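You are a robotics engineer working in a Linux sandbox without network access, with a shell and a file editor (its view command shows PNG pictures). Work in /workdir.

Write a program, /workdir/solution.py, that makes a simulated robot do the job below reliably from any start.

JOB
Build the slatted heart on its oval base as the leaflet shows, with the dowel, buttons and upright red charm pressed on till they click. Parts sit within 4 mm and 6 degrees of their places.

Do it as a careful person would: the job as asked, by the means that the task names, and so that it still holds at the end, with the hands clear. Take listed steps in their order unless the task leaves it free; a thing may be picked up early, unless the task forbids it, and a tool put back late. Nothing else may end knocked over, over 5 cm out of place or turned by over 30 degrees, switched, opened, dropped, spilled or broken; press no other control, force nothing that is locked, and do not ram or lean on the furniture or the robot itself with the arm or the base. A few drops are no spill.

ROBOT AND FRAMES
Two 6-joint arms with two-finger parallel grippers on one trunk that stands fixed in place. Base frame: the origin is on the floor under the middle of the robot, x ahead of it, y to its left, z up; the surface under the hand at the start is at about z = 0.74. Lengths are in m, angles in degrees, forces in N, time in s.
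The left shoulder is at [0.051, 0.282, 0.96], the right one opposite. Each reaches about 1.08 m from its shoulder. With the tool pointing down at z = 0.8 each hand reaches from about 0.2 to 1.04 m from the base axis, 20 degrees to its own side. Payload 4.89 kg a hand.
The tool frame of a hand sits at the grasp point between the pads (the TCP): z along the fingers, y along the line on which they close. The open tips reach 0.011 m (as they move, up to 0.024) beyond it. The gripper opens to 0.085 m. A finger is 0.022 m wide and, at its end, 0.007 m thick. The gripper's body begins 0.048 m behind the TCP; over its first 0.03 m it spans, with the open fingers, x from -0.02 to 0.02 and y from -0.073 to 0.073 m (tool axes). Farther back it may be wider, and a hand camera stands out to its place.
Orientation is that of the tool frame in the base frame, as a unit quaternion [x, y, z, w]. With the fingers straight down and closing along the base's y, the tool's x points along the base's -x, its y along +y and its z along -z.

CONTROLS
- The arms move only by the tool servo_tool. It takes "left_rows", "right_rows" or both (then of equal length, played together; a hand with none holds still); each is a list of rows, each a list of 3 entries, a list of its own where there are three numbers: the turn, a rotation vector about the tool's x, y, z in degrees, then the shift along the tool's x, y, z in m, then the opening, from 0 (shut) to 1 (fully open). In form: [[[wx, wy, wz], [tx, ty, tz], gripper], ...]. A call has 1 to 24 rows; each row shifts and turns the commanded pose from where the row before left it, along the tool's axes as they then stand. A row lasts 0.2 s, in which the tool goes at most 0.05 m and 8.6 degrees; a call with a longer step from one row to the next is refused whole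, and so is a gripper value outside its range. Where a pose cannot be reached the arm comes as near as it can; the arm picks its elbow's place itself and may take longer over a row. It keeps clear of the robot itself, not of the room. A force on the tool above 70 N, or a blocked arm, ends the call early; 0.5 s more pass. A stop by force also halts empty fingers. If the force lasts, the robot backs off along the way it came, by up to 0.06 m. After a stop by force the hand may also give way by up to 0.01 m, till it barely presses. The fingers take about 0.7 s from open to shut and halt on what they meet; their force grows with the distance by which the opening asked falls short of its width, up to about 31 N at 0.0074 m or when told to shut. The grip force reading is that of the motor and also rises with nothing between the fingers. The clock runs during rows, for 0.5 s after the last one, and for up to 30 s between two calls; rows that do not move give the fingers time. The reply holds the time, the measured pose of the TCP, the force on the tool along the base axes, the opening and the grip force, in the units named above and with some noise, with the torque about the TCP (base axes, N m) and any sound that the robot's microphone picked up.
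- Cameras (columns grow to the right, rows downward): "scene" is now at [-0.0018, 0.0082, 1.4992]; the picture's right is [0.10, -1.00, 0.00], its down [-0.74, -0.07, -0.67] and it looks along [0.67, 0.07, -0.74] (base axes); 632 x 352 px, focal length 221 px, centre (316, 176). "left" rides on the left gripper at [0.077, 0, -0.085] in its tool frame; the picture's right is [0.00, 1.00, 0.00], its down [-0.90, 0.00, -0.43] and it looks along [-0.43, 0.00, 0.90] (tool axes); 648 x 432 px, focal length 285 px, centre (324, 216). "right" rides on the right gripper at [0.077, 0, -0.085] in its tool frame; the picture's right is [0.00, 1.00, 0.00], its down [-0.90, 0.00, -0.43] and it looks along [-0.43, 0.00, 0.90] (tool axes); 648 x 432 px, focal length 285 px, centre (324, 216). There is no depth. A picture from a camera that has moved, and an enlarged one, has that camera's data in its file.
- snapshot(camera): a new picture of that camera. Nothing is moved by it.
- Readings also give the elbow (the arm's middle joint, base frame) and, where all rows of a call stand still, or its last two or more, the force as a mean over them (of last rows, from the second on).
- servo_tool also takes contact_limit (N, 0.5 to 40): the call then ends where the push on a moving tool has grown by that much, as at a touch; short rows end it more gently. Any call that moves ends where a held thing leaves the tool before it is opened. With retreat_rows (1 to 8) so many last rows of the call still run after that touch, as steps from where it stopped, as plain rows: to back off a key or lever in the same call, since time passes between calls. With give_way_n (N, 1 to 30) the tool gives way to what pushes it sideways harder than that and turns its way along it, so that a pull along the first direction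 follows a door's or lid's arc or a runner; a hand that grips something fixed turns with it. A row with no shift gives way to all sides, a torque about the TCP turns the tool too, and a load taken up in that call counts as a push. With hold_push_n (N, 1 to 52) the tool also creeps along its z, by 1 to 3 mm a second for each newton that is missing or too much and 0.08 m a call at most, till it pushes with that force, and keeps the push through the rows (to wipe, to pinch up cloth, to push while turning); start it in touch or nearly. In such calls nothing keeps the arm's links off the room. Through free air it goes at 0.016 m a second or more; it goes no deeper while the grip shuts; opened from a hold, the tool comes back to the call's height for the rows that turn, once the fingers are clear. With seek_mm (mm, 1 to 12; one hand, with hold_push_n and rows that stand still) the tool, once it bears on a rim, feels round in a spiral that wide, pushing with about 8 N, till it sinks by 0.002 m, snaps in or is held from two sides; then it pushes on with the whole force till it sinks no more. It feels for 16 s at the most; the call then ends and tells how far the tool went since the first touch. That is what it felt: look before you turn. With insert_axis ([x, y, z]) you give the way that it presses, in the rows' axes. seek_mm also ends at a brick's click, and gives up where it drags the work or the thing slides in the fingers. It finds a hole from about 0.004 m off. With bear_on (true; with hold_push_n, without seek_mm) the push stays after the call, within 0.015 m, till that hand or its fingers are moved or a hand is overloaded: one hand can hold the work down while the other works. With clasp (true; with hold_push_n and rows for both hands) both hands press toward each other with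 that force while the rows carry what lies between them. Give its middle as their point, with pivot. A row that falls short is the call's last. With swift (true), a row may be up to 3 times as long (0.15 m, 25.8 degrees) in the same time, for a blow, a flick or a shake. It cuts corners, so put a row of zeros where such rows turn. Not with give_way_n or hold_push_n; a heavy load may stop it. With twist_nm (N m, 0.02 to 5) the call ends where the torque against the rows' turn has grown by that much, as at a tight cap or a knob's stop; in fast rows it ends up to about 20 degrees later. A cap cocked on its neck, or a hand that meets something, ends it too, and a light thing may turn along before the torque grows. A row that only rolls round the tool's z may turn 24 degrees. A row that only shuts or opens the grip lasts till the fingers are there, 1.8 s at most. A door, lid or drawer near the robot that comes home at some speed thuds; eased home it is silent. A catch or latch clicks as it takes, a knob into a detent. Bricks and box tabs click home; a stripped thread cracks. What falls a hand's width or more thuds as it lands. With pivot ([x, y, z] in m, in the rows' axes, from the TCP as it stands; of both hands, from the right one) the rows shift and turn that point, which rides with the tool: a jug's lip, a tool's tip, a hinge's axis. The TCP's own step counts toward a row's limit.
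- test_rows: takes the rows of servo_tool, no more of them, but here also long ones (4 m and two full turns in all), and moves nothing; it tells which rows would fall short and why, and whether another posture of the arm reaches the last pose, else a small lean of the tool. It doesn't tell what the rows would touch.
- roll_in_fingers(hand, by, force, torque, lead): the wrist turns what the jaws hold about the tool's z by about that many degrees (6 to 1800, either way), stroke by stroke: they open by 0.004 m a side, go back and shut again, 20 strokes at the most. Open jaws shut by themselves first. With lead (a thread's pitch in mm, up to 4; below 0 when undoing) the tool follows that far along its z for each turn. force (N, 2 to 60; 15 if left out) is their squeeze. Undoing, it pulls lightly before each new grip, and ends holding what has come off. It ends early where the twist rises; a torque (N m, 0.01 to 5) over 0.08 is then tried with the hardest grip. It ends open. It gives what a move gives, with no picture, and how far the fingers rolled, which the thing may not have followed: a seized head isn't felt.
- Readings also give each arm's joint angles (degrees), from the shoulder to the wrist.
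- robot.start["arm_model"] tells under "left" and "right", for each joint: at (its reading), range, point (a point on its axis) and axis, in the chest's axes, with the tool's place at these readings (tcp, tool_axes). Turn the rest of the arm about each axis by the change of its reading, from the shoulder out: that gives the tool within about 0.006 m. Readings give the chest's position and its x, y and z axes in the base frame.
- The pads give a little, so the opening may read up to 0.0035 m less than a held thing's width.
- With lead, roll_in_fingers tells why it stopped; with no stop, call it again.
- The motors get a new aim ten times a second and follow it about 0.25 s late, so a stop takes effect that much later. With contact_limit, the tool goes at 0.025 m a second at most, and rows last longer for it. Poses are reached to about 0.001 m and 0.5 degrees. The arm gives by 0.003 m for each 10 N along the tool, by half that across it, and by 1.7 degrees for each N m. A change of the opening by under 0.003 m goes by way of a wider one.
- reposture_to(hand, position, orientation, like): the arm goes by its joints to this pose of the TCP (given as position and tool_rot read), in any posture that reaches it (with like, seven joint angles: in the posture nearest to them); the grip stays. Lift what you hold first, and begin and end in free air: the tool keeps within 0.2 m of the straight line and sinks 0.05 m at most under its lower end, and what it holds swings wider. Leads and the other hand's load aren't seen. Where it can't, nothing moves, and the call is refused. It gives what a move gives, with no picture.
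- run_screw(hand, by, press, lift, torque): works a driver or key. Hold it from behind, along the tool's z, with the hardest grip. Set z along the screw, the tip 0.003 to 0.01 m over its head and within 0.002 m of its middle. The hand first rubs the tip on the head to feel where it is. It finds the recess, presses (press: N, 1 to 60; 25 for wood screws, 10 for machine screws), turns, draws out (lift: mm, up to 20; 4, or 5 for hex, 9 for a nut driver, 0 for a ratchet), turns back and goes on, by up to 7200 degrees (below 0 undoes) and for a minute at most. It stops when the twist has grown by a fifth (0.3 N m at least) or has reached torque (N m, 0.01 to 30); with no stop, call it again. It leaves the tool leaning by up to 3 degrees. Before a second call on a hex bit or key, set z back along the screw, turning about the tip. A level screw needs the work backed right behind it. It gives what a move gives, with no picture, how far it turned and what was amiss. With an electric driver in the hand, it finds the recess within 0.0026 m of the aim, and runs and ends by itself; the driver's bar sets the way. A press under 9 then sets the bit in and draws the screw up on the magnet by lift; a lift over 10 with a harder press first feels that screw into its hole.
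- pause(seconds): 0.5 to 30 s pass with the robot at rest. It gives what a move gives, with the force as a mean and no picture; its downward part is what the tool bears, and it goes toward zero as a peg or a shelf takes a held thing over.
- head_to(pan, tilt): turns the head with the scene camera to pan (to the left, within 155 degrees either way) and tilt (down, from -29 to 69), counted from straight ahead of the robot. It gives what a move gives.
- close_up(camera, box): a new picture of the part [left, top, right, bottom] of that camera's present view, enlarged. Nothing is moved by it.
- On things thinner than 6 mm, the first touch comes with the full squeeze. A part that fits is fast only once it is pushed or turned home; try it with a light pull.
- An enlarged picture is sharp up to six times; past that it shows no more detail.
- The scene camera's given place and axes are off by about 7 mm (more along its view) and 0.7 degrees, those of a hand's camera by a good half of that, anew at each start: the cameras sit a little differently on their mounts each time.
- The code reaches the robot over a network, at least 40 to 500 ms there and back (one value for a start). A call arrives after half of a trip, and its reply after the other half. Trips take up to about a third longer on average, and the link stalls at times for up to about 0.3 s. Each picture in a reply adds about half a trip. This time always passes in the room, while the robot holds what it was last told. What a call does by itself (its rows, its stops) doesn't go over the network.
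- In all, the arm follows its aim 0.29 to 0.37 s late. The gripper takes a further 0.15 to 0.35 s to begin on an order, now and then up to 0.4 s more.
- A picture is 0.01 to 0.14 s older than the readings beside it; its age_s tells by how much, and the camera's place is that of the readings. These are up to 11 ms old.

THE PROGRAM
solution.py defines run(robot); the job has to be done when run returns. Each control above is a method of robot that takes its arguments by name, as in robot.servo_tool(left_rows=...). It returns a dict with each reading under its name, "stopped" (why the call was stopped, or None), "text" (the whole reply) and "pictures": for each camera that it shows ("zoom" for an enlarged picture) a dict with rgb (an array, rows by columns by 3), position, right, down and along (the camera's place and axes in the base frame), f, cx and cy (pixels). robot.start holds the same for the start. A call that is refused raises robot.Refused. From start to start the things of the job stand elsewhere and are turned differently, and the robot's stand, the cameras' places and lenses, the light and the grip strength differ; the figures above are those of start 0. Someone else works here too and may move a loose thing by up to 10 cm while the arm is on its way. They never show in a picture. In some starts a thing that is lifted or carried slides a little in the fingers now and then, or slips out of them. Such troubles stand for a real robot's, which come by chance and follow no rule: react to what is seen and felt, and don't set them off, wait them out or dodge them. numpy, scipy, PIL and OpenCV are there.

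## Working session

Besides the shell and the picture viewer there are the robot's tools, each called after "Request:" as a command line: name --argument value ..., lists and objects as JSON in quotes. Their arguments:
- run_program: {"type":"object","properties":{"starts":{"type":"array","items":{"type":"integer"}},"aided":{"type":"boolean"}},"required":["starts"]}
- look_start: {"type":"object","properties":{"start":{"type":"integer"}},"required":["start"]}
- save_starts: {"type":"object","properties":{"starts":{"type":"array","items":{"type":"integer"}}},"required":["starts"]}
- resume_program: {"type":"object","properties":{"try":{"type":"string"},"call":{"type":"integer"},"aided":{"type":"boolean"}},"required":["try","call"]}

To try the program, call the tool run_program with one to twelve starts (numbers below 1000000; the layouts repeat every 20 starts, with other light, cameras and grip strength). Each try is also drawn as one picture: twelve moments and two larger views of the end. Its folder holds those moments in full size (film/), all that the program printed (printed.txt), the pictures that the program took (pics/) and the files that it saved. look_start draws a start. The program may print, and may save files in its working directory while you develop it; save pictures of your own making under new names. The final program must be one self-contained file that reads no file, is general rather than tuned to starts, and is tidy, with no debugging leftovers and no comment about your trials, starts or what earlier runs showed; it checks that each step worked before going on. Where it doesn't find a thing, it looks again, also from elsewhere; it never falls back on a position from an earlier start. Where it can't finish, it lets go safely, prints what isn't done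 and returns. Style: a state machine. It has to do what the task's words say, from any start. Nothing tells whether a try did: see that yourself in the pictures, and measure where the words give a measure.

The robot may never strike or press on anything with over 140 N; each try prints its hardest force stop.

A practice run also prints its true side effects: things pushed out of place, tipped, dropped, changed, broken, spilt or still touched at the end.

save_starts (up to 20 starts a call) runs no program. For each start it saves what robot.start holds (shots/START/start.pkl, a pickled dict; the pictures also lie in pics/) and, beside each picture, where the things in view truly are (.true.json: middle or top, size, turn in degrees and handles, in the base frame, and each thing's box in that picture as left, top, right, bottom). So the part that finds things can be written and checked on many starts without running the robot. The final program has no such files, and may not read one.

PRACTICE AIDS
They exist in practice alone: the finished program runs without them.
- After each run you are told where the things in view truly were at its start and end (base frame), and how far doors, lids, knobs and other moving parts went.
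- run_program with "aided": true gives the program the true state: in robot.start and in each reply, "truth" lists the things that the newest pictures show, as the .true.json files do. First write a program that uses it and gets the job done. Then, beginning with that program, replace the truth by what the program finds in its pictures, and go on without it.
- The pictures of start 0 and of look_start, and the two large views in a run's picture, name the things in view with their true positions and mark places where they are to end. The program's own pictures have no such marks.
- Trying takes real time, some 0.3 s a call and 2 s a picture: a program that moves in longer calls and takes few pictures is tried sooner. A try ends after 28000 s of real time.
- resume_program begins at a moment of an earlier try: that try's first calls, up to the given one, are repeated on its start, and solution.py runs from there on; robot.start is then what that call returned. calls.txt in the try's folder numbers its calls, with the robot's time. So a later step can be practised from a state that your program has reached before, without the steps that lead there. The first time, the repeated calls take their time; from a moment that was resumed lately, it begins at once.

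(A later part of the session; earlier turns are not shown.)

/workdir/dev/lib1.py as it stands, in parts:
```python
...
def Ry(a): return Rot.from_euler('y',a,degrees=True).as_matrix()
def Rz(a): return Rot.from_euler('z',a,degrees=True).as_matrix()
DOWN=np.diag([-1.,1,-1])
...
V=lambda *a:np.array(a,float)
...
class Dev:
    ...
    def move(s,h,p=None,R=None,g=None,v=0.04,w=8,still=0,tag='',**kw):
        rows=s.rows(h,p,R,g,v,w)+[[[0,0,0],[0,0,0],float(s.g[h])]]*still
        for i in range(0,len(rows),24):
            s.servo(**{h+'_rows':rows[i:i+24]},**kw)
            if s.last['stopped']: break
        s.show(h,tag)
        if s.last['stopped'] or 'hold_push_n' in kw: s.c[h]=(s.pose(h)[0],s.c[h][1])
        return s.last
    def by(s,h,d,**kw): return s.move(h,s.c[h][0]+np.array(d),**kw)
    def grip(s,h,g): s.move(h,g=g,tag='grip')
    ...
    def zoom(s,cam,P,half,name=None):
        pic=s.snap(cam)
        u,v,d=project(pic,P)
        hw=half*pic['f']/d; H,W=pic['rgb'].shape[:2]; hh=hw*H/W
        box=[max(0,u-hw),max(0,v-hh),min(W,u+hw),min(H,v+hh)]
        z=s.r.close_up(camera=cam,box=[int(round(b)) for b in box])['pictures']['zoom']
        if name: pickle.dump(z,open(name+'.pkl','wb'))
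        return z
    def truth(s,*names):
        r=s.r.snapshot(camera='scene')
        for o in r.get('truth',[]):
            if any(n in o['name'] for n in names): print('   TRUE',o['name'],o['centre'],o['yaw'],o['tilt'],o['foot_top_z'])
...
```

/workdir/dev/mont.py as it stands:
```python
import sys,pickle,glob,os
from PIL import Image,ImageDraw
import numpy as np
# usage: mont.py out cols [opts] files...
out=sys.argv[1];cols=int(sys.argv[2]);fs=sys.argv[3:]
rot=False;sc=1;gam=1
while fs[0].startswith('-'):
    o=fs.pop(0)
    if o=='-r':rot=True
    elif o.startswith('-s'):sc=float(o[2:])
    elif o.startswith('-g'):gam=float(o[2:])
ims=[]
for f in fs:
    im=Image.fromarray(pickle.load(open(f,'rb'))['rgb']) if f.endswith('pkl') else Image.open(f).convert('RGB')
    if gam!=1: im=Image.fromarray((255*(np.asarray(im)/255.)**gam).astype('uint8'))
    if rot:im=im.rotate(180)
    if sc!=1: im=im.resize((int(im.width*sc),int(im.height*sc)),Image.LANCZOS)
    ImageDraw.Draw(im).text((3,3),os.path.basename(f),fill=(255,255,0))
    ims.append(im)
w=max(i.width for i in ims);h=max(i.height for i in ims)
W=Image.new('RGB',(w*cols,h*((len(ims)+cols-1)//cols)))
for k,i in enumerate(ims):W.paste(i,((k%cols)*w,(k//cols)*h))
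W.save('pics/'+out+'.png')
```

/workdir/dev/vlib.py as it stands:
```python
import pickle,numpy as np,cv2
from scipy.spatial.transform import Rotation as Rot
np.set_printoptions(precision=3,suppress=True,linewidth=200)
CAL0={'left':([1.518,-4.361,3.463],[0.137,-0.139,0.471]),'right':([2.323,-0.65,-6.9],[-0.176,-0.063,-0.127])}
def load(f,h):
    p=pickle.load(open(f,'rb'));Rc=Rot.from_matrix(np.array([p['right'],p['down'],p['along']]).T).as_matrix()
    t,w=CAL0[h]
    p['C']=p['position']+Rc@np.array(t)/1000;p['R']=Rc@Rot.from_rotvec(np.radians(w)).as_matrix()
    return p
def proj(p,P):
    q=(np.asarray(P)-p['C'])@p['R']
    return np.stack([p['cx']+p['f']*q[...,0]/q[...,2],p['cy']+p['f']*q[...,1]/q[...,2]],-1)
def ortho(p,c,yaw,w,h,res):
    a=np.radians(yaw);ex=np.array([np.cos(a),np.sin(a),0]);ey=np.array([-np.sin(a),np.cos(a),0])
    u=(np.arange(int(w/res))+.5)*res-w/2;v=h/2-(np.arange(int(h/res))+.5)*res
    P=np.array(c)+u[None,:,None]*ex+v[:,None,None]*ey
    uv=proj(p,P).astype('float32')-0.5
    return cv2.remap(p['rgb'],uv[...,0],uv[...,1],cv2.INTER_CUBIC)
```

Request:
resume_program --try "007_start0" --call 31 --aided true

```text
start 0: the program ran to its end; ended at 106 s after 35 calls; force stops 0; side effects: sh bead0 is still touched; picture: runs/008_start0/film.png
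truly, at the start (base frame, m): oval base middle [0.709, 0.045, 0.749], turned 173.0 degrees; large bead middle [0.658, -0.363, 0.757], turned -70.0 degrees; large bead middle [0.863, -0.278, 0.752], turned 15.0 degrees; large bead middle [0.517, -0.05, 0.752], turned 122.0 degrees; batten frame middle [0.715, -0.169, 0.761], turned 73.0 degrees; white slat middle [0.766, 0.333, 0.756], turned -95.0 degrees; blue slat middle [0.631, 0.345, 0.756], turned -95.0 degrees; purple slat middle [0.692, 0.339, 0.76], turned -95.0 degrees; black slat middle [0.561, 0.351, 0.756], turned -95.0 degrees; square dowel middle [0.8, -0.34, 0.844], turned -90.0 degrees; wooden button middle [0.864, -0.043, 0.747], turned 93.0 degrees; wooden button middle [0.56, -0.322, 0.752], turned -54.0 degrees; wooden button middle [0.733, -0.398, 0.747], turned -170.0 degrees; wooden button middle [0.948, -0.344, 0.747], turned -29.0 degrees; wooden button middle [0.826, -0.219, 0.752], turned -159.0 degrees; wooden button middle [0.589, -0.014, 0.747], turned -173.0 degrees
truly, at the end (base frame, m): oval base middle [0.707, 0.044, 0.749], turned 150.0 degrees; large bead middle [0.709, 0.045, 0.959], turned -39.0 degrees; large bead middle [0.863, -0.278, 0.752], turned 15.0 degrees; large bead middle [0.707, 0.044, 0.777], turned 140.0 degrees; batten frame middle [0.716, -0.166, 0.761], turned 73.0 degrees; white slat middle [0.766, 0.333, 0.756], turned -95.0 degrees; blue slat middle [0.631, 0.345, 0.756], turned -95.0 degrees; purple slat middle [0.692, 0.339, 0.76], turned -95.0 degrees; black slat middle [0.561, 0.351, 0.756], turned -95.0 degrees; square dowel middle [0.707, 0.044, 0.844], turned -120.0 degrees; wooden button middle [0.864, -0.043, 0.747], turned 93.0 degrees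; wooden button middle [0.827, -0.215, 0.752], turned -158.0 degrees; wooden button middle [0.589, -0.014, 0.747], turned -173.0 degrees; wooden button middle [0.606, -0.14, 0.752], turned 152.0 degrees; red heart charm middle [0.729, -0.352, 0.751], turned 58.0 degrees; slat tray middle [0.666, 0.342, 0.748], turned -95.0 degrees
[0.02, 0.01, -0.03] gap 0.0282 30.3  
 t=71.7 r [0.7005 0.0411 0.979 ] e[-0.   0.4  0.2] r[ 0.2 -0.1  0. ] F[-0.2, 0.5, -0.5] M[0.01, -0.02, -0.02] gap 0.0282 30.9  
thread t=75.3 r [0.7005 0.0407 0.9387] e[-0.   0.  -0.1] r[ 0.2 -0.1  0. ] F[0.27, 0.02, -0.16] M[-0.01, 0.02, -0.01] gap 0.0282 30.6  
down t=78.2 r [0.6999 0.04   0.792 ] e[-0.6 -0.7  0.7] r[ 0.2 -0.1  0. ] F[0.3, 0.2, -0.19] M[-0.01, 0.02, 0.01] gap 0.0282 30.6  
grip t=79.6 r [0.6999 0.04   0.7921] e[-0.6 -0.7  0.8] r[ 0.2 -0.1  0. ] F[0.23, -0.07, -0.11] M[0.01, 0.03, -0.02] gap 0.0472 0.0  
 t=80.8 r [0.6571 0.0151 0.8   ] e[-0.1 -0.6 -1.3] r[ 0.2 -0.3  0.1] F[0.8, -0.5, -0.7] M[0.03, 0.02, -0.01] gap 0.0472 0.2  
 t=82.7 r [0.6554 0.0147 1.0015] e[-1.8 -1.   0.2] r[ 0.1 -0.   0.1] F[0.2, 0.1, -0.3] M[0.0, 0.02, -0.02] gap 0.0472 0.0  
   TRUE oval base [0.707, 0.044, 0.749] 150.0 0 [0.74, 0.759]
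   TRUE large bead [0.658, -0.363, 0.757] -70.0 0 [0.745, 0.768]
   TRUE large bead [0.863, -0.278, 0.752] 15.0 0 [0.74, 0.763]
   TRUE large bead [0.707, 0.044, 0.777] 140.0 0 [0.765, 0.788]
   TRUE square dowel [0.707, 0.044, 0.844] -120.0 0 [0.745, 0.944]
 t=86.0 r [ 0.65   -0.3643  1.0001] e[ 0.6 -1.3  0.1] r[ 0.1 -0.1  0.1] F[-0.8, -0.2, 0.8] M[0.0, -0.04, -0.02] gap 0.0472 0.1  
 t=87.8 r [ 0.6492 -0.3628  0.8124] e[-0.2  0.2  1.1] r[-0.  -0.2  0.1] F[-0.7, 0.7, 0.6] M[0.0, 0.01, 0.01] gap 0.0472 0.0  
 t=90.2 r [ 0.6492 -0.3638  0.7713] e[-0.2 -0.8  0. ] r[-0.  -0.   0.1] F[-0.2, -0.9, 0.1] M[-0.01, 0.0, -0.02] gap 0.0472 0.0  
grip t=96.1 r [ 0.6489 -0.3648  0.7721] e[-0.5 -1.8  0.8] r[-0.1 -0.1 -0. ] F[-0.23, -2.94, 1.17] M[-0.15, 0.01, 0.02] gap 0.0324 30.4  
 t=98.2 r [ 0.6496 -0.3646  0.9996] e[ 0.2 -1.6 -0.4] r[0.1 0.1 0. ] F[0.3, -0.2, -0.9] M[-0.03, 0.01, 0.03] gap 0.0287 30.8  
 t=102.9 r [0.701  0.0393 0.9992] e[ 0.5 -1.4  0.4] r[-0.1 -0.2 -0.2] F[-0.8, 0.3, 0.1] M[0.0, -0.01, -0.01] gap 0.0287 31.0  
 t=104.7 r [0.701  0.0407 0.9787] e[ 0.5  0.  -0.1] r[-0.1 -0.2 -0.2] F[0.2, -0.4, 0.3] M[-0.03, 0.0, 0.01] gap 0.0287 30.9  
thread t=106.0 r [0.7014 0.0406 0.9779] e[ 0.9 -0.1 39.1] r[-0.1 -0.2 -0.2] F[0.3, -0.4, 0.5] M[-0.03, -0.01, 0.02] gap 0.0287 31.1 stopped in row 2 (right hand): the force on the tool changed by as much as was asked; the commanded pose now lies on the row's line, as far along as the tool got {'stopped in row 2 (right hand)': "the force on the tool changed by as much as was asked; the commanded pose now lies on the row's line, as far along as the tool got"}
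```

```bash
cd /workdir; D=$(ls -d runs/* | tail -1); head -16 $D/printed.txt;  python3 dev/mont.py m 3 -r -g0.8 $D/b0.pkl $D/c0.pkl $D/b1.pkl
```

```text
 t=45.5 r [0.7029 0.0457 0.8257] e[-0.5  0.   0. ] r[ 0.  -0.1  0.1] F[0.85, -0.05, 0.84] M[0.04, -0.11, 0.0] gap 0.0103 30.7  
weigh t=48.5 r [0.703  0.0456 0.8352] e[-0.4 -0.1 -0.5] r[-0.1  0.1  0. ] F[0.21, -0.14, -2.4] M[-0.03, 0.0, -0.01] gap 0.0103 31.0  
 t=49.9 r [0.7036 0.0473 0.8353] e[-0.4 -0.1 -0.4] r[0.2 0.3 0.1] F[-0.6, -0.4, -2.1] M[-0.01, 0.02, -0.02] gap 0.0103 31.3  
setdown t=52.4 r [0.7031 0.047  0.8258] e[-0.9 -0.4  0.6] r[0.1 0.1 0.2] F[0.32, 0.08, -0.92] M[-0.01, -0.1, 0.02] gap 0.0103 30.6  
grip t=53.8 r [0.7031 0.047  0.8258] e[-0.9 -0.4  0.6] r[0.1 0.1 0.2] F[-0.03, -0.18, -0.17] M[-0.04, 0.02, 0.0] gap 0.0426 0.0  
 t=55.1 r [0.658  0.0658 0.8244] e[-0.  -1.2 -0.8] r[ 0.  -0.   0.3] F[-0.5, -0.4, -0.3] M[-0.01, -0.01, 0.01] gap 0.0426 0.1  
 t=56.9 r [0.6576 0.0665 1.0066] e[-0.4 -0.5  1.4] r[0.1 0.1 0.2] F[0.7, 0.0, 0.6] M[-0.02, 0.03, -0.03] gap 0.0426 0.1  
   TRUE oval base [0.708, 0.044, 0.749] 150.0 0 [0.74, 0.759]
   TRUE square dowel [0.708, 0.044, 0.844] -120.0 0 [0.745, 0.944]
 t=59.6 r [ 0.5074 -0.0534  1.0006] e[-1.5 -0.5  0.6] r[ 0.3 -0.4  0.4] F[0.2, -0.7, -0.5] M[0.01, 0.04, -0.01] gap 0.0469 0.0  
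 t=61.4 r [ 0.5098 -0.0532  0.8066] e[ 0.9 -0.3  0.3] r[0.  0.  0.2] F[-0.5, -0.6, -1.8] M[0.01, -0.02, 0.01] gap 0.0469 0.1  
 t=63.9 r [ 0.5093 -0.0532  0.7667] e[ 0.4 -0.3  0.4] r[ 0.1 -0.1  0.2] F[-0.2, 0.3, 0.7] M[0.0, 0.0, -0.01] gap 0.0469 0.0  
grip t=65.9 r [ 0.5092 -0.0532  0.7667] e[ 0.3 -0.3  0.4] r[0.  0.  0.2] F[-0.05, -0.07, 0.21] M[0.0, 0.01, 0.03] gap 0.0282 30.7  
 t=67.9 r [ 0.5091 -0.0543  1.0001] e[ 0.2 -1.4  0.1] r[0.  0.  0.2] F[0.9, 0.9, -0.4] M[0.02, 0.0, -0.02] gap 0.0282 30.9  
 t=70.7 r [0.7001 0.0408 0.9994] e[-0.4  0.1  0.6] r[ 0.2 -0.1  0. ] F[0.1, -0.1, 0.7] M[0.02, 0.01, -0.03] gap 0.0282 30.3  
 t=71.7 r [0.7005 0.0411 0.979 ] e[-0.   0.4  0.2] r[ 0.2 -0.1  0. ] F[-0.2, 0.5, -0.5] M[0.01, -0.02, -0.02] gap 0.0282 30.9  
```

View /workdir/pics/m.png

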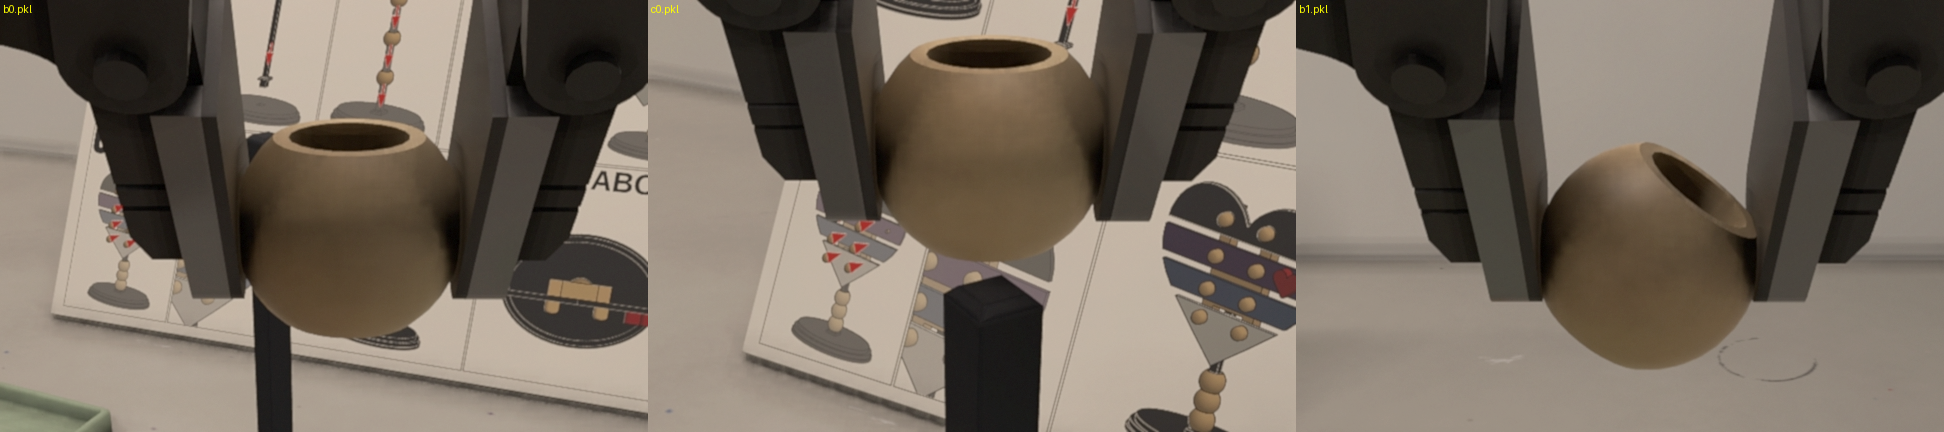

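```bash
cd /workdir; grep -n "82.7" runs/008_start0/calls.txt; cat > dev/e7.py <<'E'
def run(robot):
    d=Dev(robot);h='right'
    d.c[h]=(d.c[h][0],Rz(30)@Ry(-35)@DOWN)
    F=V(0.715,-0.169,0.754)
    R=Rz(163)@DOWN
    d.move(h,V(0.6,-0.15,1.05))
    d.move(h,F+V(0,0,0.25),Rz(80)@DOWN,g=1)
    G=F+Rz(163)@V(-0.015,0,0)
    d.move(h,G+V(0,0,0.1),R)
    d.move(h,G+V(0,0,0.012),R,contact_limit=6)
    d.grip(h,0)
    d.by(h,[0,0,0.05],still=6,tag='frame weight')
    d.zoom(h,G+V(0,0,0.06),0.1,'f0')
    d.by(h,[-0.05,0,0.22])
    d.move(h,None,Rz(60)@DOWN)
    R=Rz(60)@Ry(-90)@DOWN
    top=V(0.707,0.044,0.944)
    T=top+V(0,0,0.0305)-R[:,2]*0.012
    d.move(h,T+V(0,0,0.06)-R[:,2]*0.05,R)
    print(d.last['right_joint angles'])
    d.move(h,T+V(0,0,0.01),R)
    d.zoom(h,top,0.06,'f1')
    for k in range(14):
        d.by(h,[0,0,-0.005],still=3,tag=f'dn{k}')
        if d.last[h+'_wrist_force'][2]>5:break
    d.zoom(h,top-V(0,0,0.04),0.06,'f2')
    d.truth('dowel','base','frame')
E
cat dev/lib1.py dev/e7.py > solution.py; head -3 runs/008_start0/calls.txt;  tail -3 runs/008_start0/calls.txt
```

```text
55:55 82.7 s servo_tool
1 1.9 s servo_tool
2 4.3 s servo_tool
3 5.8 s servo_tool
64 102.9 s servo_tool
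65 104.7 s servo_tool
66 106.0 s servo_tool
```

Request:
resume_program --try "008_start0" --call 55 --aided true

```text
start 0: the program ran to its end; ended at 117 s after 20 calls; force stops 0; side effects: sh frame is still touched; picture: runs/009_start0/film.png
truly, at the start (base frame, m): oval base middle [0.709, 0.045, 0.749], turned 173.0 degrees; large bead middle [0.658, -0.363, 0.757], turned -70.0 degrees; large bead middle [0.863, -0.278, 0.752], turned 15.0 degrees; large bead middle [0.517, -0.05, 0.752], turned 122.0 degrees; batten frame middle [0.715, -0.169, 0.761], turned 73.0 degrees; white slat middle [0.766, 0.333, 0.756], turned -95.0 degrees; blue slat middle [0.631, 0.345, 0.756], turned -95.0 degrees; purple slat middle [0.692, 0.339, 0.76], turned -95.0 degrees; black slat middle [0.561, 0.351, 0.756], turned -95.0 degrees; square dowel middle [0.8, -0.34, 0.844], turned -90.0 degrees; wooden button middle [0.864, -0.043, 0.747], turned 93.0 degrees; wooden button middle [0.56, -0.322, 0.752], turned -54.0 degrees; wooden button middle [0.733, -0.398, 0.747], turned -170.0 degrees; wooden button middle [0.948, -0.344, 0.747], turned -29.0 degrees; wooden button middle [0.826, -0.219, 0.752], turned -159.0 degrees; wooden button middle [0.589, -0.014, 0.747], turned -173.0 degrees
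truly, at the end (base frame, m): oval base middle [0.707, 0.044, 0.749], turned 150.0 degrees; large bead middle [0.707, 0.044, 0.777], turned 140.0 degrees; batten frame middle [0.706, 0.044, 0.989], turned -30.0 degrees; white slat middle [0.766, 0.333, 0.756], turned -95.0 degrees; blue slat middle [0.631, 0.345, 0.756], turned -95.0 degrees; purple slat middle [0.692, 0.339, 0.76], turned -95.0 degrees; black slat middle [0.561, 0.351, 0.756], turned -95.0 degrees; square dowel middle [0.707, 0.044, 0.844], turned -120.0 degrees; wooden button middle [0.864, -0.043, 0.747], turned 93.0 degrees; wooden button middle [0.589, -0.014, 0.747], turned -173.0 degrees; slat tray middle [0.666, 0.342, 0.748], turned -95.0 degrees; heart leaflet middle [1.028, 0.1, 0.873], turned -90.0 degrees; button tray middle [0.685, -0.245, 0.748], turned -90.0 degrees
 t=84.7 r [ 0.5995 -0.1496  1.0506] e[-0.5  0.4  0.6] r[ 0.1 -0.2  0. ] F[-0.6, -0.1, -0.1] M[0.01, -0.01, 0.02] gap 0.0471 0.1  
 t=87.1 r [ 0.7155 -0.1687  1.0039] e[ 0.5  0.3 -0.1] r[0.2 0.3 0.2] F[-0.3, -0.4, 0.3] M[-0.03, -0.02, 0.0] gap 0.0854 0.1  
 t=90.2 r [ 0.7307 -0.173   0.8538] e[ 1.4  0.4 -0.2] r[-0.1  0.1  0.3] F[-1.0, -1.3, -0.1] M[-0.01, -0.01, 0.0] gap 0.0854 0.1  
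 t=94.6 r [ 0.7307 -0.1723  0.7667] e[1.4 1.1 0.7] r[-0.1  0.   0.2] F[0.0, -0.9, -0.9] M[-0.04, 0.0, 0.03] gap 0.0854 0.0  
grip t=97.0 r [ 0.7305 -0.1728  0.767 ] e[1.2 0.6 1. ] r[-0.  -0.1  0.2] F[-0.51, 0.12, 1.18] M[0.03, 0.19, 0.02] gap 0.068 31.1  
frame weight t=99.4 r [ 0.7302 -0.1725  0.8161] e[0.9 0.9 0.1] r[0.  0.  0.2] F[-0.24, -0.03, -0.47] M[0.0, -0.03, 0.06] gap 0.068 30.4  
 t=102.3 r [ 0.6821 -0.1728  1.0357] e[ 2.8  0.6 -0.3] r[-0.1  0.   0.2] F[0.4, -0.1, -0.9] M[0.02, 0.03, 0.0] gap 0.068 30.6  
 t=105.7 r [ 0.681  -0.1731  1.0368] e[1.7 0.3 0.8] r[-0.1 -0.1  0.5] F[-0.4, 0.4, -1.0] M[-0.02, -0.01, -0.01] gap 0.068 31.0  
 t=109.0 r [ 0.6756 -0.0088  1.0353] e[-0.4  0.9  0.8] r[-0.2 -0.   0.4] F[0.2, -0.4, -0.1] M[0.01, -0.01, -0.02] gap 0.068 30.7  
[7.5, 44.8, 0.0, 101.4, 236.0, 37.2, -0.3]
 t=110.2 r [0.7012 0.0343 0.985 ] e[0.2 0.7 0.5] r[-0.1  0.   0.3] F[-0.6, -0.2, -0.8] M[-0.03, 0.04, -0.01] gap 0.068 30.7  
dn0 t=112.6 r [0.7013 0.0343 0.9802] e[0.3 0.7 0.7] r[-0.2 -0.   0.3] F[-0.1, -0.13, -0.4] M[-0.01, 0.01, 0.03] gap 0.068 30.2  
dn1 t=114.3 r [0.7011 0.0345 0.9753] e[0.1 0.9 0.8] r[-0.2 -0.   0.3] F[0.0, 0.35, -0.68] M[-0.05, 0.0, 0.02] gap 0.068 31.2  
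dn2 t=116.0 r [0.7012 0.0345 0.9736] e[0.2 0.9 4.1] r[ 0.  -0.2  0.4] F[-0.12, -0.01, 7.15] M[0.07, -0.02, 0.0] gap 0.068 30.8  
   TRUE oval base [0.707, 0.044, 0.749] 150.0 0 [0.74, 0.759]
   TRUE batten frame [0.706, 0.044, 0.989] -30.0 86 [0.918, 1.061]
   TRUE square dowel [0.707, 0.044, 0.844] -120.0 0 [0.745, 0.944]
```

```bash
cd /workdir; D=$(ls -d runs/* | tail -1); head -12 $D/printed.txt;  python3 dev/mont.py m 3 -r -g0.8 $D/f?.pkl
```

```text
 t=84.7 r [ 0.5995 -0.1496  1.0506] e[-0.5  0.4  0.6] r[ 0.1 -0.2  0. ] F[-0.6, -0.1, -0.1] M[0.01, -0.01, 0.02] gap 0.0471 0.1  
 t=87.1 r [ 0.7155 -0.1687  1.0039] e[ 0.5  0.3 -0.1] r[0.2 0.3 0.2] F[-0.3, -0.4, 0.3] M[-0.03, -0.02, 0.0] gap 0.0854 0.1  
 t=90.2 r [ 0.7307 -0.173   0.8538] e[ 1.4  0.4 -0.2] r[-0.1  0.1  0.3] F[-1.0, -1.3, -0.1] M[-0.01, -0.01, 0.0] gap 0.0854 0.1  
 t=94.6 r [ 0.7307 -0.1723  0.7667] e[1.4 1.1 0.7] r[-0.1  0.   0.2] F[0.0, -0.9, -0.9] M[-0.04, 0.0, 0.03] gap 0.0854 0.0  
grip t=97.0 r [ 0.7305 -0.1728  0.767 ] e[1.2 0.6 1. ] r[-0.  -0.1  0.2] F[-0.51, 0.12, 1.18] M[0.03, 0.19, 0.02] gap 0.068 31.1  
frame weight t=99.4 r [ 0.7302 -0.1725  0.8161] e[0.9 0.9 0.1] r[0.  0.  0.2] F[-0.24, -0.03, -0.47] M[0.0, -0.03, 0.06] gap 0.068 30.4  
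 t=102.3 r [ 0.6821 -0.1728  1.0357] e[ 2.8  0.6 -0.3] r[-0.1  0.   0.2] F[0.4, -0.1, -0.9] M[0.02, 0.03, 0.0] gap 0.068 30.6  
 t=105.7 r [ 0.681  -0.1731  1.0368] e[1.7 0.3 0.8] r[-0.1 -0.1  0.5] F[-0.4, 0.4, -1.0] M[-0.02, -0.01, -0.01] gap 0.068 31.0  
 t=109.0 r [ 0.6756 -0.0088  1.0353] e[-0.4  0.9  0.8] r[-0.2 -0.   0.4] F[0.2, -0.4, -0.1] M[0.01, -0.01, -0.02] gap 0.068 30.7  
[7.5, 44.8, 0.0, 101.4, 236.0, 37.2, -0.3]
 t=110.2 r [0.7012 0.0343 0.985 ] e[0.2 0.7 0.5] r[-0.1  0.   0.3] F[-0.6, -0.2, -0.8] M[-0.03, 0.04, -0.01] gap 0.068 30.7  
dn0 t=112.6 r [0.7013 0.0343 0.9802] e[0.3 0.7 0.7] r[-0.2 -0.   0.3] F[-0.1, -0.13, -0.4] M[-0.01, 0.01, 0.03] gap 0.068 30.2  
```

View /workdir/pics/m.png

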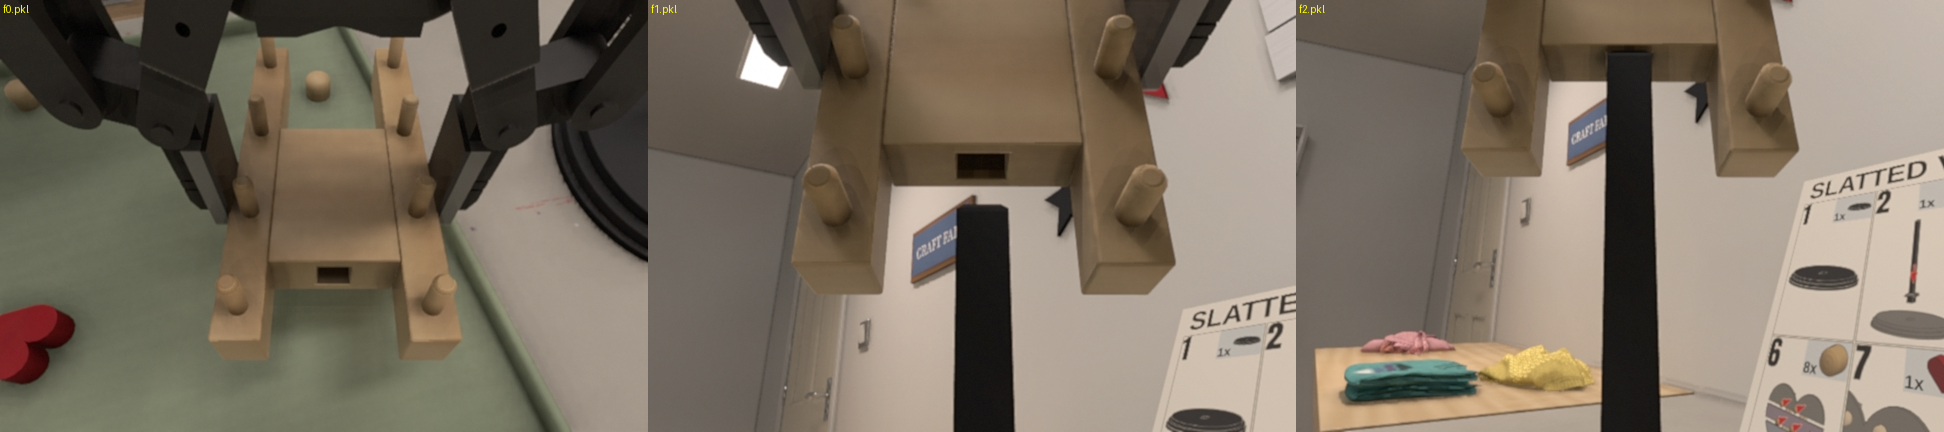

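```bash
cd /workdir; tail -7 runs/009_start0/calls.txt; cat > dev/e8.py <<'E'
def run(robot):
    d=Dev(robot);h='right';d.g[h]=0
    R=Rz(60)@Ry(-90)@DOWN
    top=V(0.707,0.044,0.944)
    T=top+V(0,0,0.0305)-R[:,2]*0.012
    d.c[h]=(T,R)
    d.truth('frame')
    for dz in(-0.0015,0.0015):
        d.move(h,T+R[:,2]*dz+V(0,0,0.002),R)
        for k in range(18):
            d.by(h,[0,0,-0.004],still=3,tag=f'dn{k}')
            if d.last[h+'_wrist_force'][2]>4:break
        d.truth('frame')
        if k>4:break
    d.by(h,[0,0,0.002])
    d.grip(h,1)
    d.by(h,-R[:,2]*0.08)
    d.zoom(h,top,0.11,'f2')
    d.truth('dowel','base','frame')
E
cat dev/lib1.py dev/e8.py > solution.py
```

```text
69 110.9 s close_up
70 112.6 s servo_tool
71 114.3 s servo_tool
72 116.0 s servo_tool
73 116.2 s snapshot
74 116.6 s close_up
75 117.0 s snapshot
```

Request:
resume_program --try "009_start0" --call 71 --aided true

```text
start 0: the program ran to its end; ended at 140 s after 20 calls; force stops 0; side effects: none; picture: runs/010_start0/film.png
truly, at the start (base frame, m): oval base middle [0.709, 0.045, 0.749], turned 173.0 degrees; large bead middle [0.658, -0.363, 0.757], turned -70.0 degrees; large bead middle [0.863, -0.278, 0.752], turned 15.0 degrees; large bead middle [0.517, -0.05, 0.752], turned 122.0 degrees; batten frame middle [0.715, -0.169, 0.761], turned 73.0 degrees; white slat middle [0.766, 0.333, 0.756], turned -95.0 degrees; blue slat middle [0.631, 0.345, 0.756], turned -95.0 degrees; purple slat middle [0.692, 0.339, 0.76], turned -95.0 degrees; black slat middle [0.561, 0.351, 0.756], turned -95.0 degrees; square dowel middle [0.8, -0.34, 0.844], turned -90.0 degrees; wooden button middle [0.864, -0.043, 0.747], turned 93.0 degrees; wooden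 button middle [0.56, -0.322, 0.752], turned -54.0 degrees; wooden button middle [0.733, -0.398, 0.747], turned -170.0 degrees; wooden button middle [0.948, -0.344, 0.747], turned -29.0 degrees; wooden button middle [0.826, -0.219, 0.752], turned -159.0 degrees; wooden button middle [0.589, -0.014, 0.747], turned -173.0 degrees
truly, at the end (base frame, m): oval base middle [0.707, 0.044, 0.749], turned 150.0 degrees; large bead middle [0.707, 0.044, 0.777], turned 140.0 degrees; batten frame middle [0.703, 0.038, 0.953], turned -30.0 degrees; white slat middle [0.766, 0.333, 0.756], turned -95.0 degrees; blue slat middle [0.631, 0.345, 0.756], turned -95.0 degrees; purple slat middle [0.692, 0.339, 0.76], turned -95.0 degrees; black slat middle [0.561, 0.351, 0.756], turned -95.0 degrees; square dowel middle [0.707, 0.044, 0.844], turned -120.0 degrees; wooden button middle [0.864, -0.043, 0.747], turned 93.0 degrees; wooden button middle [0.589, -0.014, 0.747], turned -173.0 degrees; button tray middle [0.685, -0.245, 0.748], turned -90.0 degrees; slat tray middle [0.666, 0.342, 0.748], turned -95.0 degrees; heart leaflet middle [1.028, 0.1, 0.873], turned -90.0 degrees
   TRUE batten frame [0.704, 0.04, 0.99] -30.0 90 [0.92, 1.061]
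 t=115.7 r [0.7003 0.0335 0.9772] e[0.1 1.2 0.7] r[0.1 0.3 0.4] F[0.3, -0.4, -1.5] M[0.01, 0.03, -0.01] gap 0.0683 30.4  
dn0 t=117.4 r [0.7003 0.0333 0.9728] e[0.1 1.  0.3] r[0.1 0.3 0.4] F[0.3, -0.29, -0.58] M[-0.04, -0.01, -0.01] gap 0.0683 30.7  
dn1 t=119.0 r [0.7006 0.0334 0.9692] e[0.4 1.1 0.7] r[0.1 0.3 0.4] F[0.12, -0.39, -0.28] M[-0.02, 0.0, 0.02] gap 0.0683 30.5  
dn2 t=120.7 r [0.7003 0.0332 0.9659] e[0.1 0.9 1.4] r[0.1 0.3 0.4] F[0.02, -0.07, -0.56] M[-0.03, -0.01, -0.02] gap 0.0683 29.7  
dn3 t=122.3 r [0.7004 0.033  0.9615] e[0.2 0.7 1. ] r[0.1 0.3 0.4] F[-0.18, -0.23, -0.57] M[-0.02, 0.0, -0.02] gap 0.0683 31.3  
dn4 t=123.9 r [0.7005 0.0332 0.9574] e[0.3 0.9 0.9] r[0.1 0.3 0.4] F[-0.08, 0.15, -0.48] M[-0.01, 0.0, -0.02] gap 0.0683 30.9  
dn5 t=125.6 r [0.7006 0.0331 0.9532] e[0.4 0.8 0.7] r[0.1 0.3 0.4] F[0.04, -0.26, -0.76] M[0.0, 0.03, -0.01] gap 0.0683 30.8  
dn6 t=127.2 r [0.7004 0.0331 0.9495] e[0.2 0.8 1. ] r[0.2 0.2 0.3] F[0.03, 0.15, -0.57] M[-0.03, -0.02, 0.02] gap 0.0683 30.5  
dn7 t=128.9 r [0.7005 0.0331 0.9454] e[0.3 0.8 0.9] r[0.2 0.2 0.3] F[0.2, -0.15, -0.54] M[-0.04, -0.01, 0.01] gap 0.0683 30.6  
dn8 t=130.6 r [0.7005 0.033  0.9413] e[0.3 0.7 0.8] r[0.1 0.3 0.4] F[-0.09, -0.1, -0.6] M[-0.01, 0.03, 0.03] gap 0.0683 30.3  
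dn9 t=132.2 r [0.7004 0.0333 0.9381] e[0.2 1.  1.6] r[0.2 0.1 0.4] F[0.13, -0.11, 2.39] M[0.02, 0.01, 0.0] gap 0.0683 30.8  
dn10 t=133.9 r [0.7003 0.0332 0.9379] e[0.1 0.9 5.4] r[ 0.4 -0.2  0.4] F[-0.19, -0.13, 10.76] M[0.06, -0.04, -0.01] gap 0.0683 30.7  
   TRUE batten frame [0.703, 0.038, 0.953] -30.0 90 [0.883, 1.024]
 t=135.3 r [0.7003 0.0332 0.9379] e[0.1 0.9 3.4] r[ 0.4 -0.2  0.4] F[0.1, -0.2, 7.8] M[0.06, -0.05, -0.05] gap 0.0683 30.6  
grip t=137.2 r [0.7003 0.0332 0.938 ] e[0.1 0.9 3.5] r[ 0.4 -0.2  0.4] F[0.17, -0.08, 0.29] M[-0.01, 0.0, -0.01] gap 0.0848 0.1  
 t=138.4 r [ 0.6618 -0.0362  0.9349] e[1.6 0.8 0.4] r[ 0.4 -0.2  0.2] F[0.4, 1.1, 0.7] M[0.05, 0.01, -0.01] gap 0.0852 0.1  
   TRUE oval base [0.707, 0.044, 0.749] 150.0 0 [0.74, 0.759]
   TRUE batten frame [0.703, 0.038, 0.953] -30.0 90 [0.883, 1.024]
   TRUE square dowel [0.707, 0.044, 0.844] -120.0 0 [0.745, 0.944]
```

```bash
cd /workdir; python3 - <<'E'
import pickle,numpy as np
from scipy.spatial.transform import Rotation as Rot
np.set_printoptions(precision=4,suppress=True,linewidth=200)
for i in (0,7):
  s=pickle.load(open(f'shots/{i}/start.pkl','rb'))
  for h in('left','right'):
    m=s['arm_model'][h];P=np.array(m['point']+[m['tcp']]);A=np.array(m['axis']);T=np.array(m['tool_axes']).T
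    for j in range(7):
        if j==2:continue
        R=Rot.from_rotvec(-np.radians(m['at'][j])*A[j]/np.linalg.norm(A[j])).as_matrix()
        P[j+1:]=(P[j+1:]-P[j])@R.T+P[j];A[j+1:]=A[j+1:]@R.T;T=R@T
    print(i,h,'\n',np.c_[P[:7],A],'\n',P[7],T.T.ravel())
E
```

```text
0 left 
 [[ 0.06    0.42    0.      0.      0.     -1.    ]
 [ 0.06    0.282   0.     -0.      1.      0.    ]
 [ 0.06    0.282   0.      0.      0.      0.    ]
 [ 0.06    0.413   0.425  -0.      1.     -0.    ]
 [ 0.06    0.413   0.817   0.     -1.     -0.    ]
 [ 0.0601  0.286   0.817   1.      0.     -0.    ]
 [ 0.1601  0.186   0.817  -0.      1.      0.0001]] 
 [0.16   0.044  0.8169] [-1.     -0.      0.0001 -0.0001  0.0001 -1.      0.     -1.     -0.0001]
0 right 
 [[ 0.06   -0.42    0.      0.      0.      1.    ]
 [ 0.06   -0.2819  0.     -0.0001  1.      0.    ]
 [ 0.06   -0.2819  0.      0.      0.      0.    ]
 [ 0.06   -0.413   0.425  -0.0001  1.     -0.    ]
 [ 0.06   -0.413   0.817   0.0001 -1.     -0.    ]
 [ 0.0599 -0.286   0.817  -1.     -0.0001 -0.0001]
 [ 0.1599 -0.186   0.8171 -0.0001  1.      0.    ]] 
 [ 0.1599 -0.044   0.8171] [-1.     -0.0001  0.      0.     -0.      1.     -0.0001  1.      0.    ]
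7 left 
 [[ 0.06    0.42    0.      0.      0.     -1.    ]
 [ 0.06    0.282   0.     -0.      1.      0.    ]
 [ 0.06    0.282   0.      0.      0.      0.    ]
 [ 0.06    0.413   0.425  -0.      1.      0.    ]
 [ 0.0601  0.413   0.8169  0.     -1.      0.    ]
 [ 0.0602  0.286   0.8169  1.      0.     -0.0002]
 [ 0.1602  0.186   0.8169 -0.      1.      0.    ]] 
 [0.1602 0.044  0.8168] [-1.     -0.      0.0002 -0.0002  0.     -1.      0.     -1.     -0.    ]
7 right 
 [[ 0.06   -0.42    0.      0.      0.      1.    ]
 [ 0.06   -0.282   0.     -0.      1.      0.    ]
 [ 0.06   -0.282   0.      0.      0.      0.    ]
 [ 0.06   -0.413   0.425  -0.      1.      0.    ]
 [ 0.0601 -0.413   0.817   0.     -1.     -0.    ]
 [ 0.06   -0.286   0.817  -1.     -0.     -0.    ]
 [ 0.1601 -0.186   0.817  -0.      1.     -0.    ]] 
 [ 0.1601 -0.044   0.817 ] [-1.     -0.      0.0001  0.0001  0.      1.     -0.      1.     -0.    ]
```

```bash
cd /workdir; cat > dev/meas2.py <<'E'
import sys;sys.path.insert(0,'dev')
from vlib import *
from PIL import Image,ImageDraw
p=load('runs/010_start0/f2.pkl','right')
def ortho3(p,c,ex,ey,w,h,res):
    u=(np.arange(int(w/res))+.5)*res-w/2;v=h/2-(np.arange(int(h/res))+.5)*res
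    P=np.array(c)+u[None,:,None]*ex+v[:,None,None]*ey
    uv=proj(p,P).astype('float32')-0.5
    return cv2.remap(p['rgb'],uv[...,0],uv[...,1],cv2.INTER_CUBIC)
def grid(o,w,h,res,step=0.01):
    im=Image.fromarray((255*(o/255.)**0.7).astype('uint8'));d=ImageDraw.Draw(im)
    for x in np.arange(-0.2,0.2,step):
        u=(x+w/2)/res;d.line([u,0,u,8],fill='yellow');d.text((u+1,8),f'{x*1000:.0f}',fill='yellow')
        v=(h/2-x)/res;d.line([0,v,8,v],fill='yellow');d.text((9,v-5),f'{x*1000:.0f}',fill='yellow')
    return im
a=np.radians(60);f=np.array([np.cos(a),np.sin(a),0]);ex=np.array([f[1],-f[0],0])
W=Image.new('RGB',(1650,800))
for k,dd in enumerate((0.009,0.021)):
    W.paste(grid(ortho3(p,np.array([0.707,0.044,0.9535])-f*dd,ex,np.array([0,0,1.]),0.1,0.16,0.0002),0.1,0.16,0.0002),(500*k,0))
W.paste(Image.fromarray(p['rgb']).rotate(180),(1000,0))
W.save('pics/m.png')
E
python3 dev/meas2.py
```

```text
(no output)
```

View /workdir/pics/m.png

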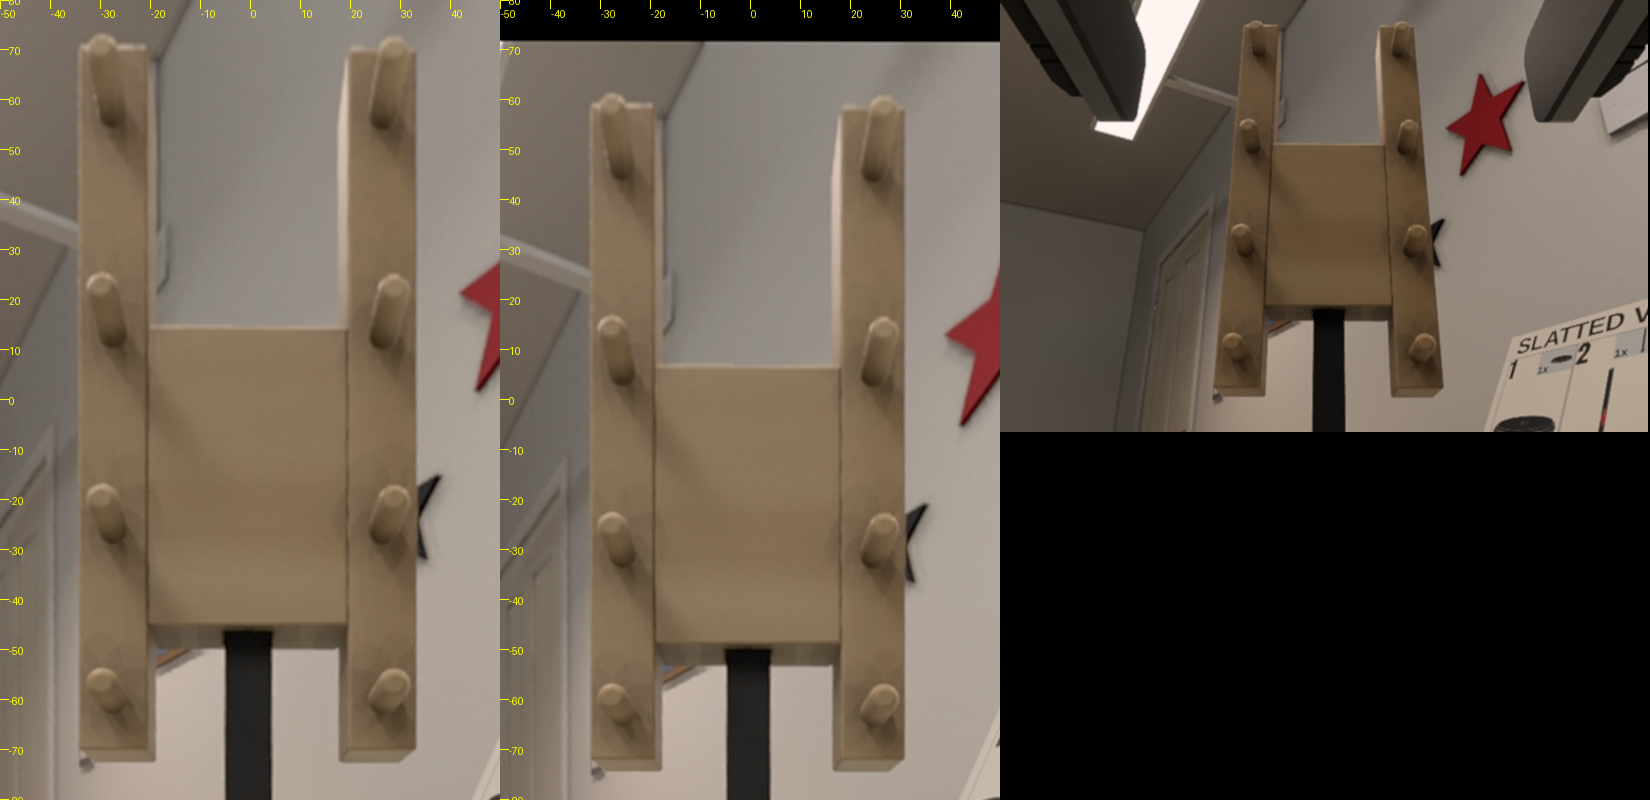

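```bash
cd /workdir; tail -4 runs/010_start0/calls.txt; cat > dev/e9.py <<'E'
def run(robot):
    d=Dev(robot);h='right'
    R=Rz(60)@Ry(-90)@DOWN
    d.c[h]=(d.c[h][0],R)
    d.move(h,V(0.58,-0.2,1.0))
    d.move(h,V(0.62,-0.27,0.85),DOWN)
    for g in(1,0.8,0.6,0.4,0.3,0.2,0):
        d.move(h,V(0.62,-0.27,0.775),DOWN,g=g,still=4)
        zz=0.745+0.011+0.013*np.sqrt(1-g*g)
        d.move(h,V(0.62,-0.27,zz-0.004),DOWN,v=0.004,still=4,tag=f'TOUCH {g}')
    d.move(h,V(0.62,-0.27,0.80),DOWN)
    B=V(0.56,-0.322,0.745)
    d.move(h,B+V(0,0,0.06),DOWN,g=0.35)
    d.move(h,B+V(0,0,0.0255),DOWN,v=0.02)
    d.grip(h,0)
    d.move(h,B+V(0,0,0.2),DOWN)
    d.zoom(h,B+V(0,0,0.18),0.03,'g0')
    f=R[:,2];ex=V(f[1],-f[0],0)
    tip=V(0.707,0.044,0.9535+0.0128)-f*0.023+ex*(0.027-0.0007)
    T=tip-f*0.0255
    d.move(h,T-f*0.1,R)
    d.move(h,T-f*0.015,R)
    d.zoom(h,tip-f*0.01,0.03,'g1')
    d.move(h,T,R)
    for k in range(9):
        d.by(h,f*0.002,still=3,tag=f'in{k}')
        if k in(2,5,8):d.truth('base','dowel','frame')
    d.zoom(h,tip,0.03,'g2')
E
cat dev/lib1.py dev/e9.py > solution.py
```

```text
88 138.4 s servo_tool
89 138.6 s snapshot
90 139.0 s close_up
91 139.4 s snapshot
```

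Request:
resume_program --try "010_start0" --call 88 --aided true

```text
start 0: the program ran to its end; ended at 209 s after 42 calls; force stops 0; side effects: sh frame is still touched; sh button1 is still touched; picture: runs/011_start0/film.png
truly, at the start (base frame, m): oval base middle [0.709, 0.045, 0.749], turned 173.0 degrees; large bead middle [0.658, -0.363, 0.757], turned -70.0 degrees; large bead middle [0.863, -0.278, 0.752], turned 15.0 degrees; large bead middle [0.517, -0.05, 0.752], turned 122.0 degrees; batten frame middle [0.715, -0.169, 0.761], turned 73.0 degrees; white slat middle [0.766, 0.333, 0.756], turned -95.0 degrees; blue slat middle [0.631, 0.345, 0.756], turned -95.0 degrees; purple slat middle [0.692, 0.339, 0.76], turned -95.0 degrees; black slat middle [0.561, 0.351, 0.756], turned -95.0 degrees; square dowel middle [0.8, -0.34, 0.844], turned -90.0 degrees; wooden button middle [0.864, -0.043, 0.747], turned 93.0 degrees; wooden button middle [0.56, -0.322, 0.752], turned -54.0 degrees; wooden button middle [0.733, -0.398, 0.747], turned -170.0 degrees; wooden button middle [0.948, -0.344, 0.747], turned -29.0 degrees; wooden button middle [0.826, -0.219, 0.752], turned -159.0 degrees; wooden button middle [0.589, -0.014, 0.747], turned -173.0 degrees
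truly, at the end (base frame, m): oval base middle [0.719, 0.044, 0.75], turned 160.0 degrees; large bead middle [0.719, 0.044, 0.777], turned 151.0 degrees; batten frame middle [0.717, 0.037, 0.953], turned -14.0 degrees; white slat middle [0.766, 0.333, 0.756], turned -95.0 degrees; blue slat middle [0.631, 0.345, 0.756], turned -95.0 degrees; purple slat middle [0.692, 0.339, 0.76], turned -95.0 degrees; black slat middle [0.561, 0.351, 0.756], turned -95.0 degrees; square dowel middle [0.719, 0.044, 0.845], turned -109.0 degrees; wooden button middle [0.864, -0.043, 0.747], turned 93.0 degrees; wooden button middle [0.723, 0.021, 0.967], turned -31.0 degrees; wooden button middle [0.589, -0.014, 0.747], turned -173.0 degrees; button tray middle [0.685, -0.245, 0.748], turned -90.0 degrees; slat tray middle [0.666, 0.342, 0.748], turned -95.0 degrees; heart leaflet middle [1.028, 0.1, 0.873], turned -90.0 degrees
 0.3] F[-0.7, 0.4, 0.1] M[0.0, -0.02, 0.04] gap 0.03 0.0  
grip t=181.4 r [ 0.5607 -0.3219  0.7722] e[0.7 0.1 1.7] r[0.  0.  0.3] F[0.13, -0.02, 0.09] M[0.02, -0.02, -0.01] gap 0.016 30.5  
 t=183.2 r [ 0.5594 -0.3221  0.9461] e[-0.6 -0.1  1.1] r[0.  0.  0.3] F[-0.2, -0.1, -0.5] M[0.01, 0.04, -0.01] gap 0.016 30.8  
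 t=187.8 r [ 0.6551 -0.0977  0.9671] e[-0.4  0.1  0.8] r[-0.1 -0.2  0.1] F[0.6, 0.3, 0.1] M[0.0, -0.03, 0.02] gap 0.016 31.2  
 t=190.1 r [ 0.6963 -0.0246  0.9658] e[-1.7 -0.5 -0.5] r[-0.1 -0.2  0.1] F[-0.7, -0.9, 0.2] M[0.02, -0.01, 0.0] gap 0.016 31.0  
 t=192.6 r [ 0.7036 -0.0109  0.9665] e[-1.9  0.3  0.2] r[-0.1 -0.2  0.1] F[0.3, 0.0, 0.0] M[-0.01, -0.01, 0.01] gap 0.016 31.4  
in0 t=194.3 r [ 0.7049 -0.0095  0.9665] e[-1.6 -0.1  0.2] r[-0.1 -0.2  0.1] F[-0.03, -0.06, -0.05] M[0.03, 0.01, 0.01] gap 0.016 30.8  
in1 t=195.9 r [ 0.7055 -0.0076  0.9666] e[-2.   0.1  0.3] r[-0.1 -0.2  0.1] F[-0.1, -0.58, -0.16] M[-0.03, 0.0, 0.0] gap 0.016 31.2  
in2 t=197.5 r [ 0.7074 -0.0059  0.9669] e[-1.1  0.1  0.6] r[-0.2 -0.2 -0. ] F[-0.12, -0.27, -0.04] M[-0.01, 0.01, 0.02] gap 0.016 30.4  
   TRUE oval base [0.711, 0.044, 0.749] 153.0 0 [0.74, 0.759]
   TRUE batten frame [0.708, 0.038, 0.953] -22.0 90 [0.883, 1.024]
   TRUE square dowel [0.711, 0.044, 0.844] -117.0 0 [0.745, 0.944]
in3 t=199.6 r [ 0.708  -0.0039  0.967 ] e[-1.5  0.3  0.7] r[-0.1 -0.2  0.1] F[-0.35, -0.58, 0.21] M[0.01, -0.02, -0.02] gap 0.016 30.9  
in4 t=201.2 r [ 0.709  -0.0024  0.9672] e[-1.5  0.1  0.9] r[-0.1 -0.2  0.1] F[-0.57, -0.07, 0.17] M[0.01, -0.02, 0.03] gap 0.016 30.4  
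in5 t=202.9 r [ 0.7106 -0.0008  0.9673] e[-0.9 -0.   1. ] r[-0.1 -0.2  0.1] F[-0.25, -0.51, -0.1] M[0.01, 0.0, -0.03] gap 0.016 30.4  
   TRUE oval base [0.715, 0.044, 0.75] 157.0 0 [0.74, 0.759]
   TRUE batten frame [0.713, 0.037, 0.953] -18.0 90 [0.883, 1.024]
   TRUE square dowel [0.715, 0.044, 0.845] -113.0 0 [0.745, 0.944]
in6 t=204.9 r [0.7113 0.0009 0.9672] e[-1.2 -0.1  0.9] r[-0.1 -0.2  0.1] F[0.05, -0.84, 0.22] M[-0.03, 0.02, 0.01] gap 0.016 31.1  
in7 t=206.6 r [0.712  0.0033 0.9674] e[-1.5  0.6  1.1] r[-0.1 -0.2  0.1] F[-0.25, -0.4, 0.38] M[0.02, 0.04, 0.02] gap 0.016 30.4  
in8 t=208.2 r [0.713  0.0042 0.9671] e[-1.5 -0.2  0.8] r[-0.1 -0.2  0.1] F[-0.51, -0.15, 0.0] M[-0.01, 0.03, -0.04] gap 0.016 30.9  
   TRUE oval base [0.719, 0.044, 0.75] 160.0 0 [0.74, 0.759]
   TRUE batten frame [0.717, 0.037, 0.953] -14.0 90 [0.883, 1.024]
   TRUE square dowel [0.719, 0.044, 0.844] -109.0 0 [0.745, 0.944]
```

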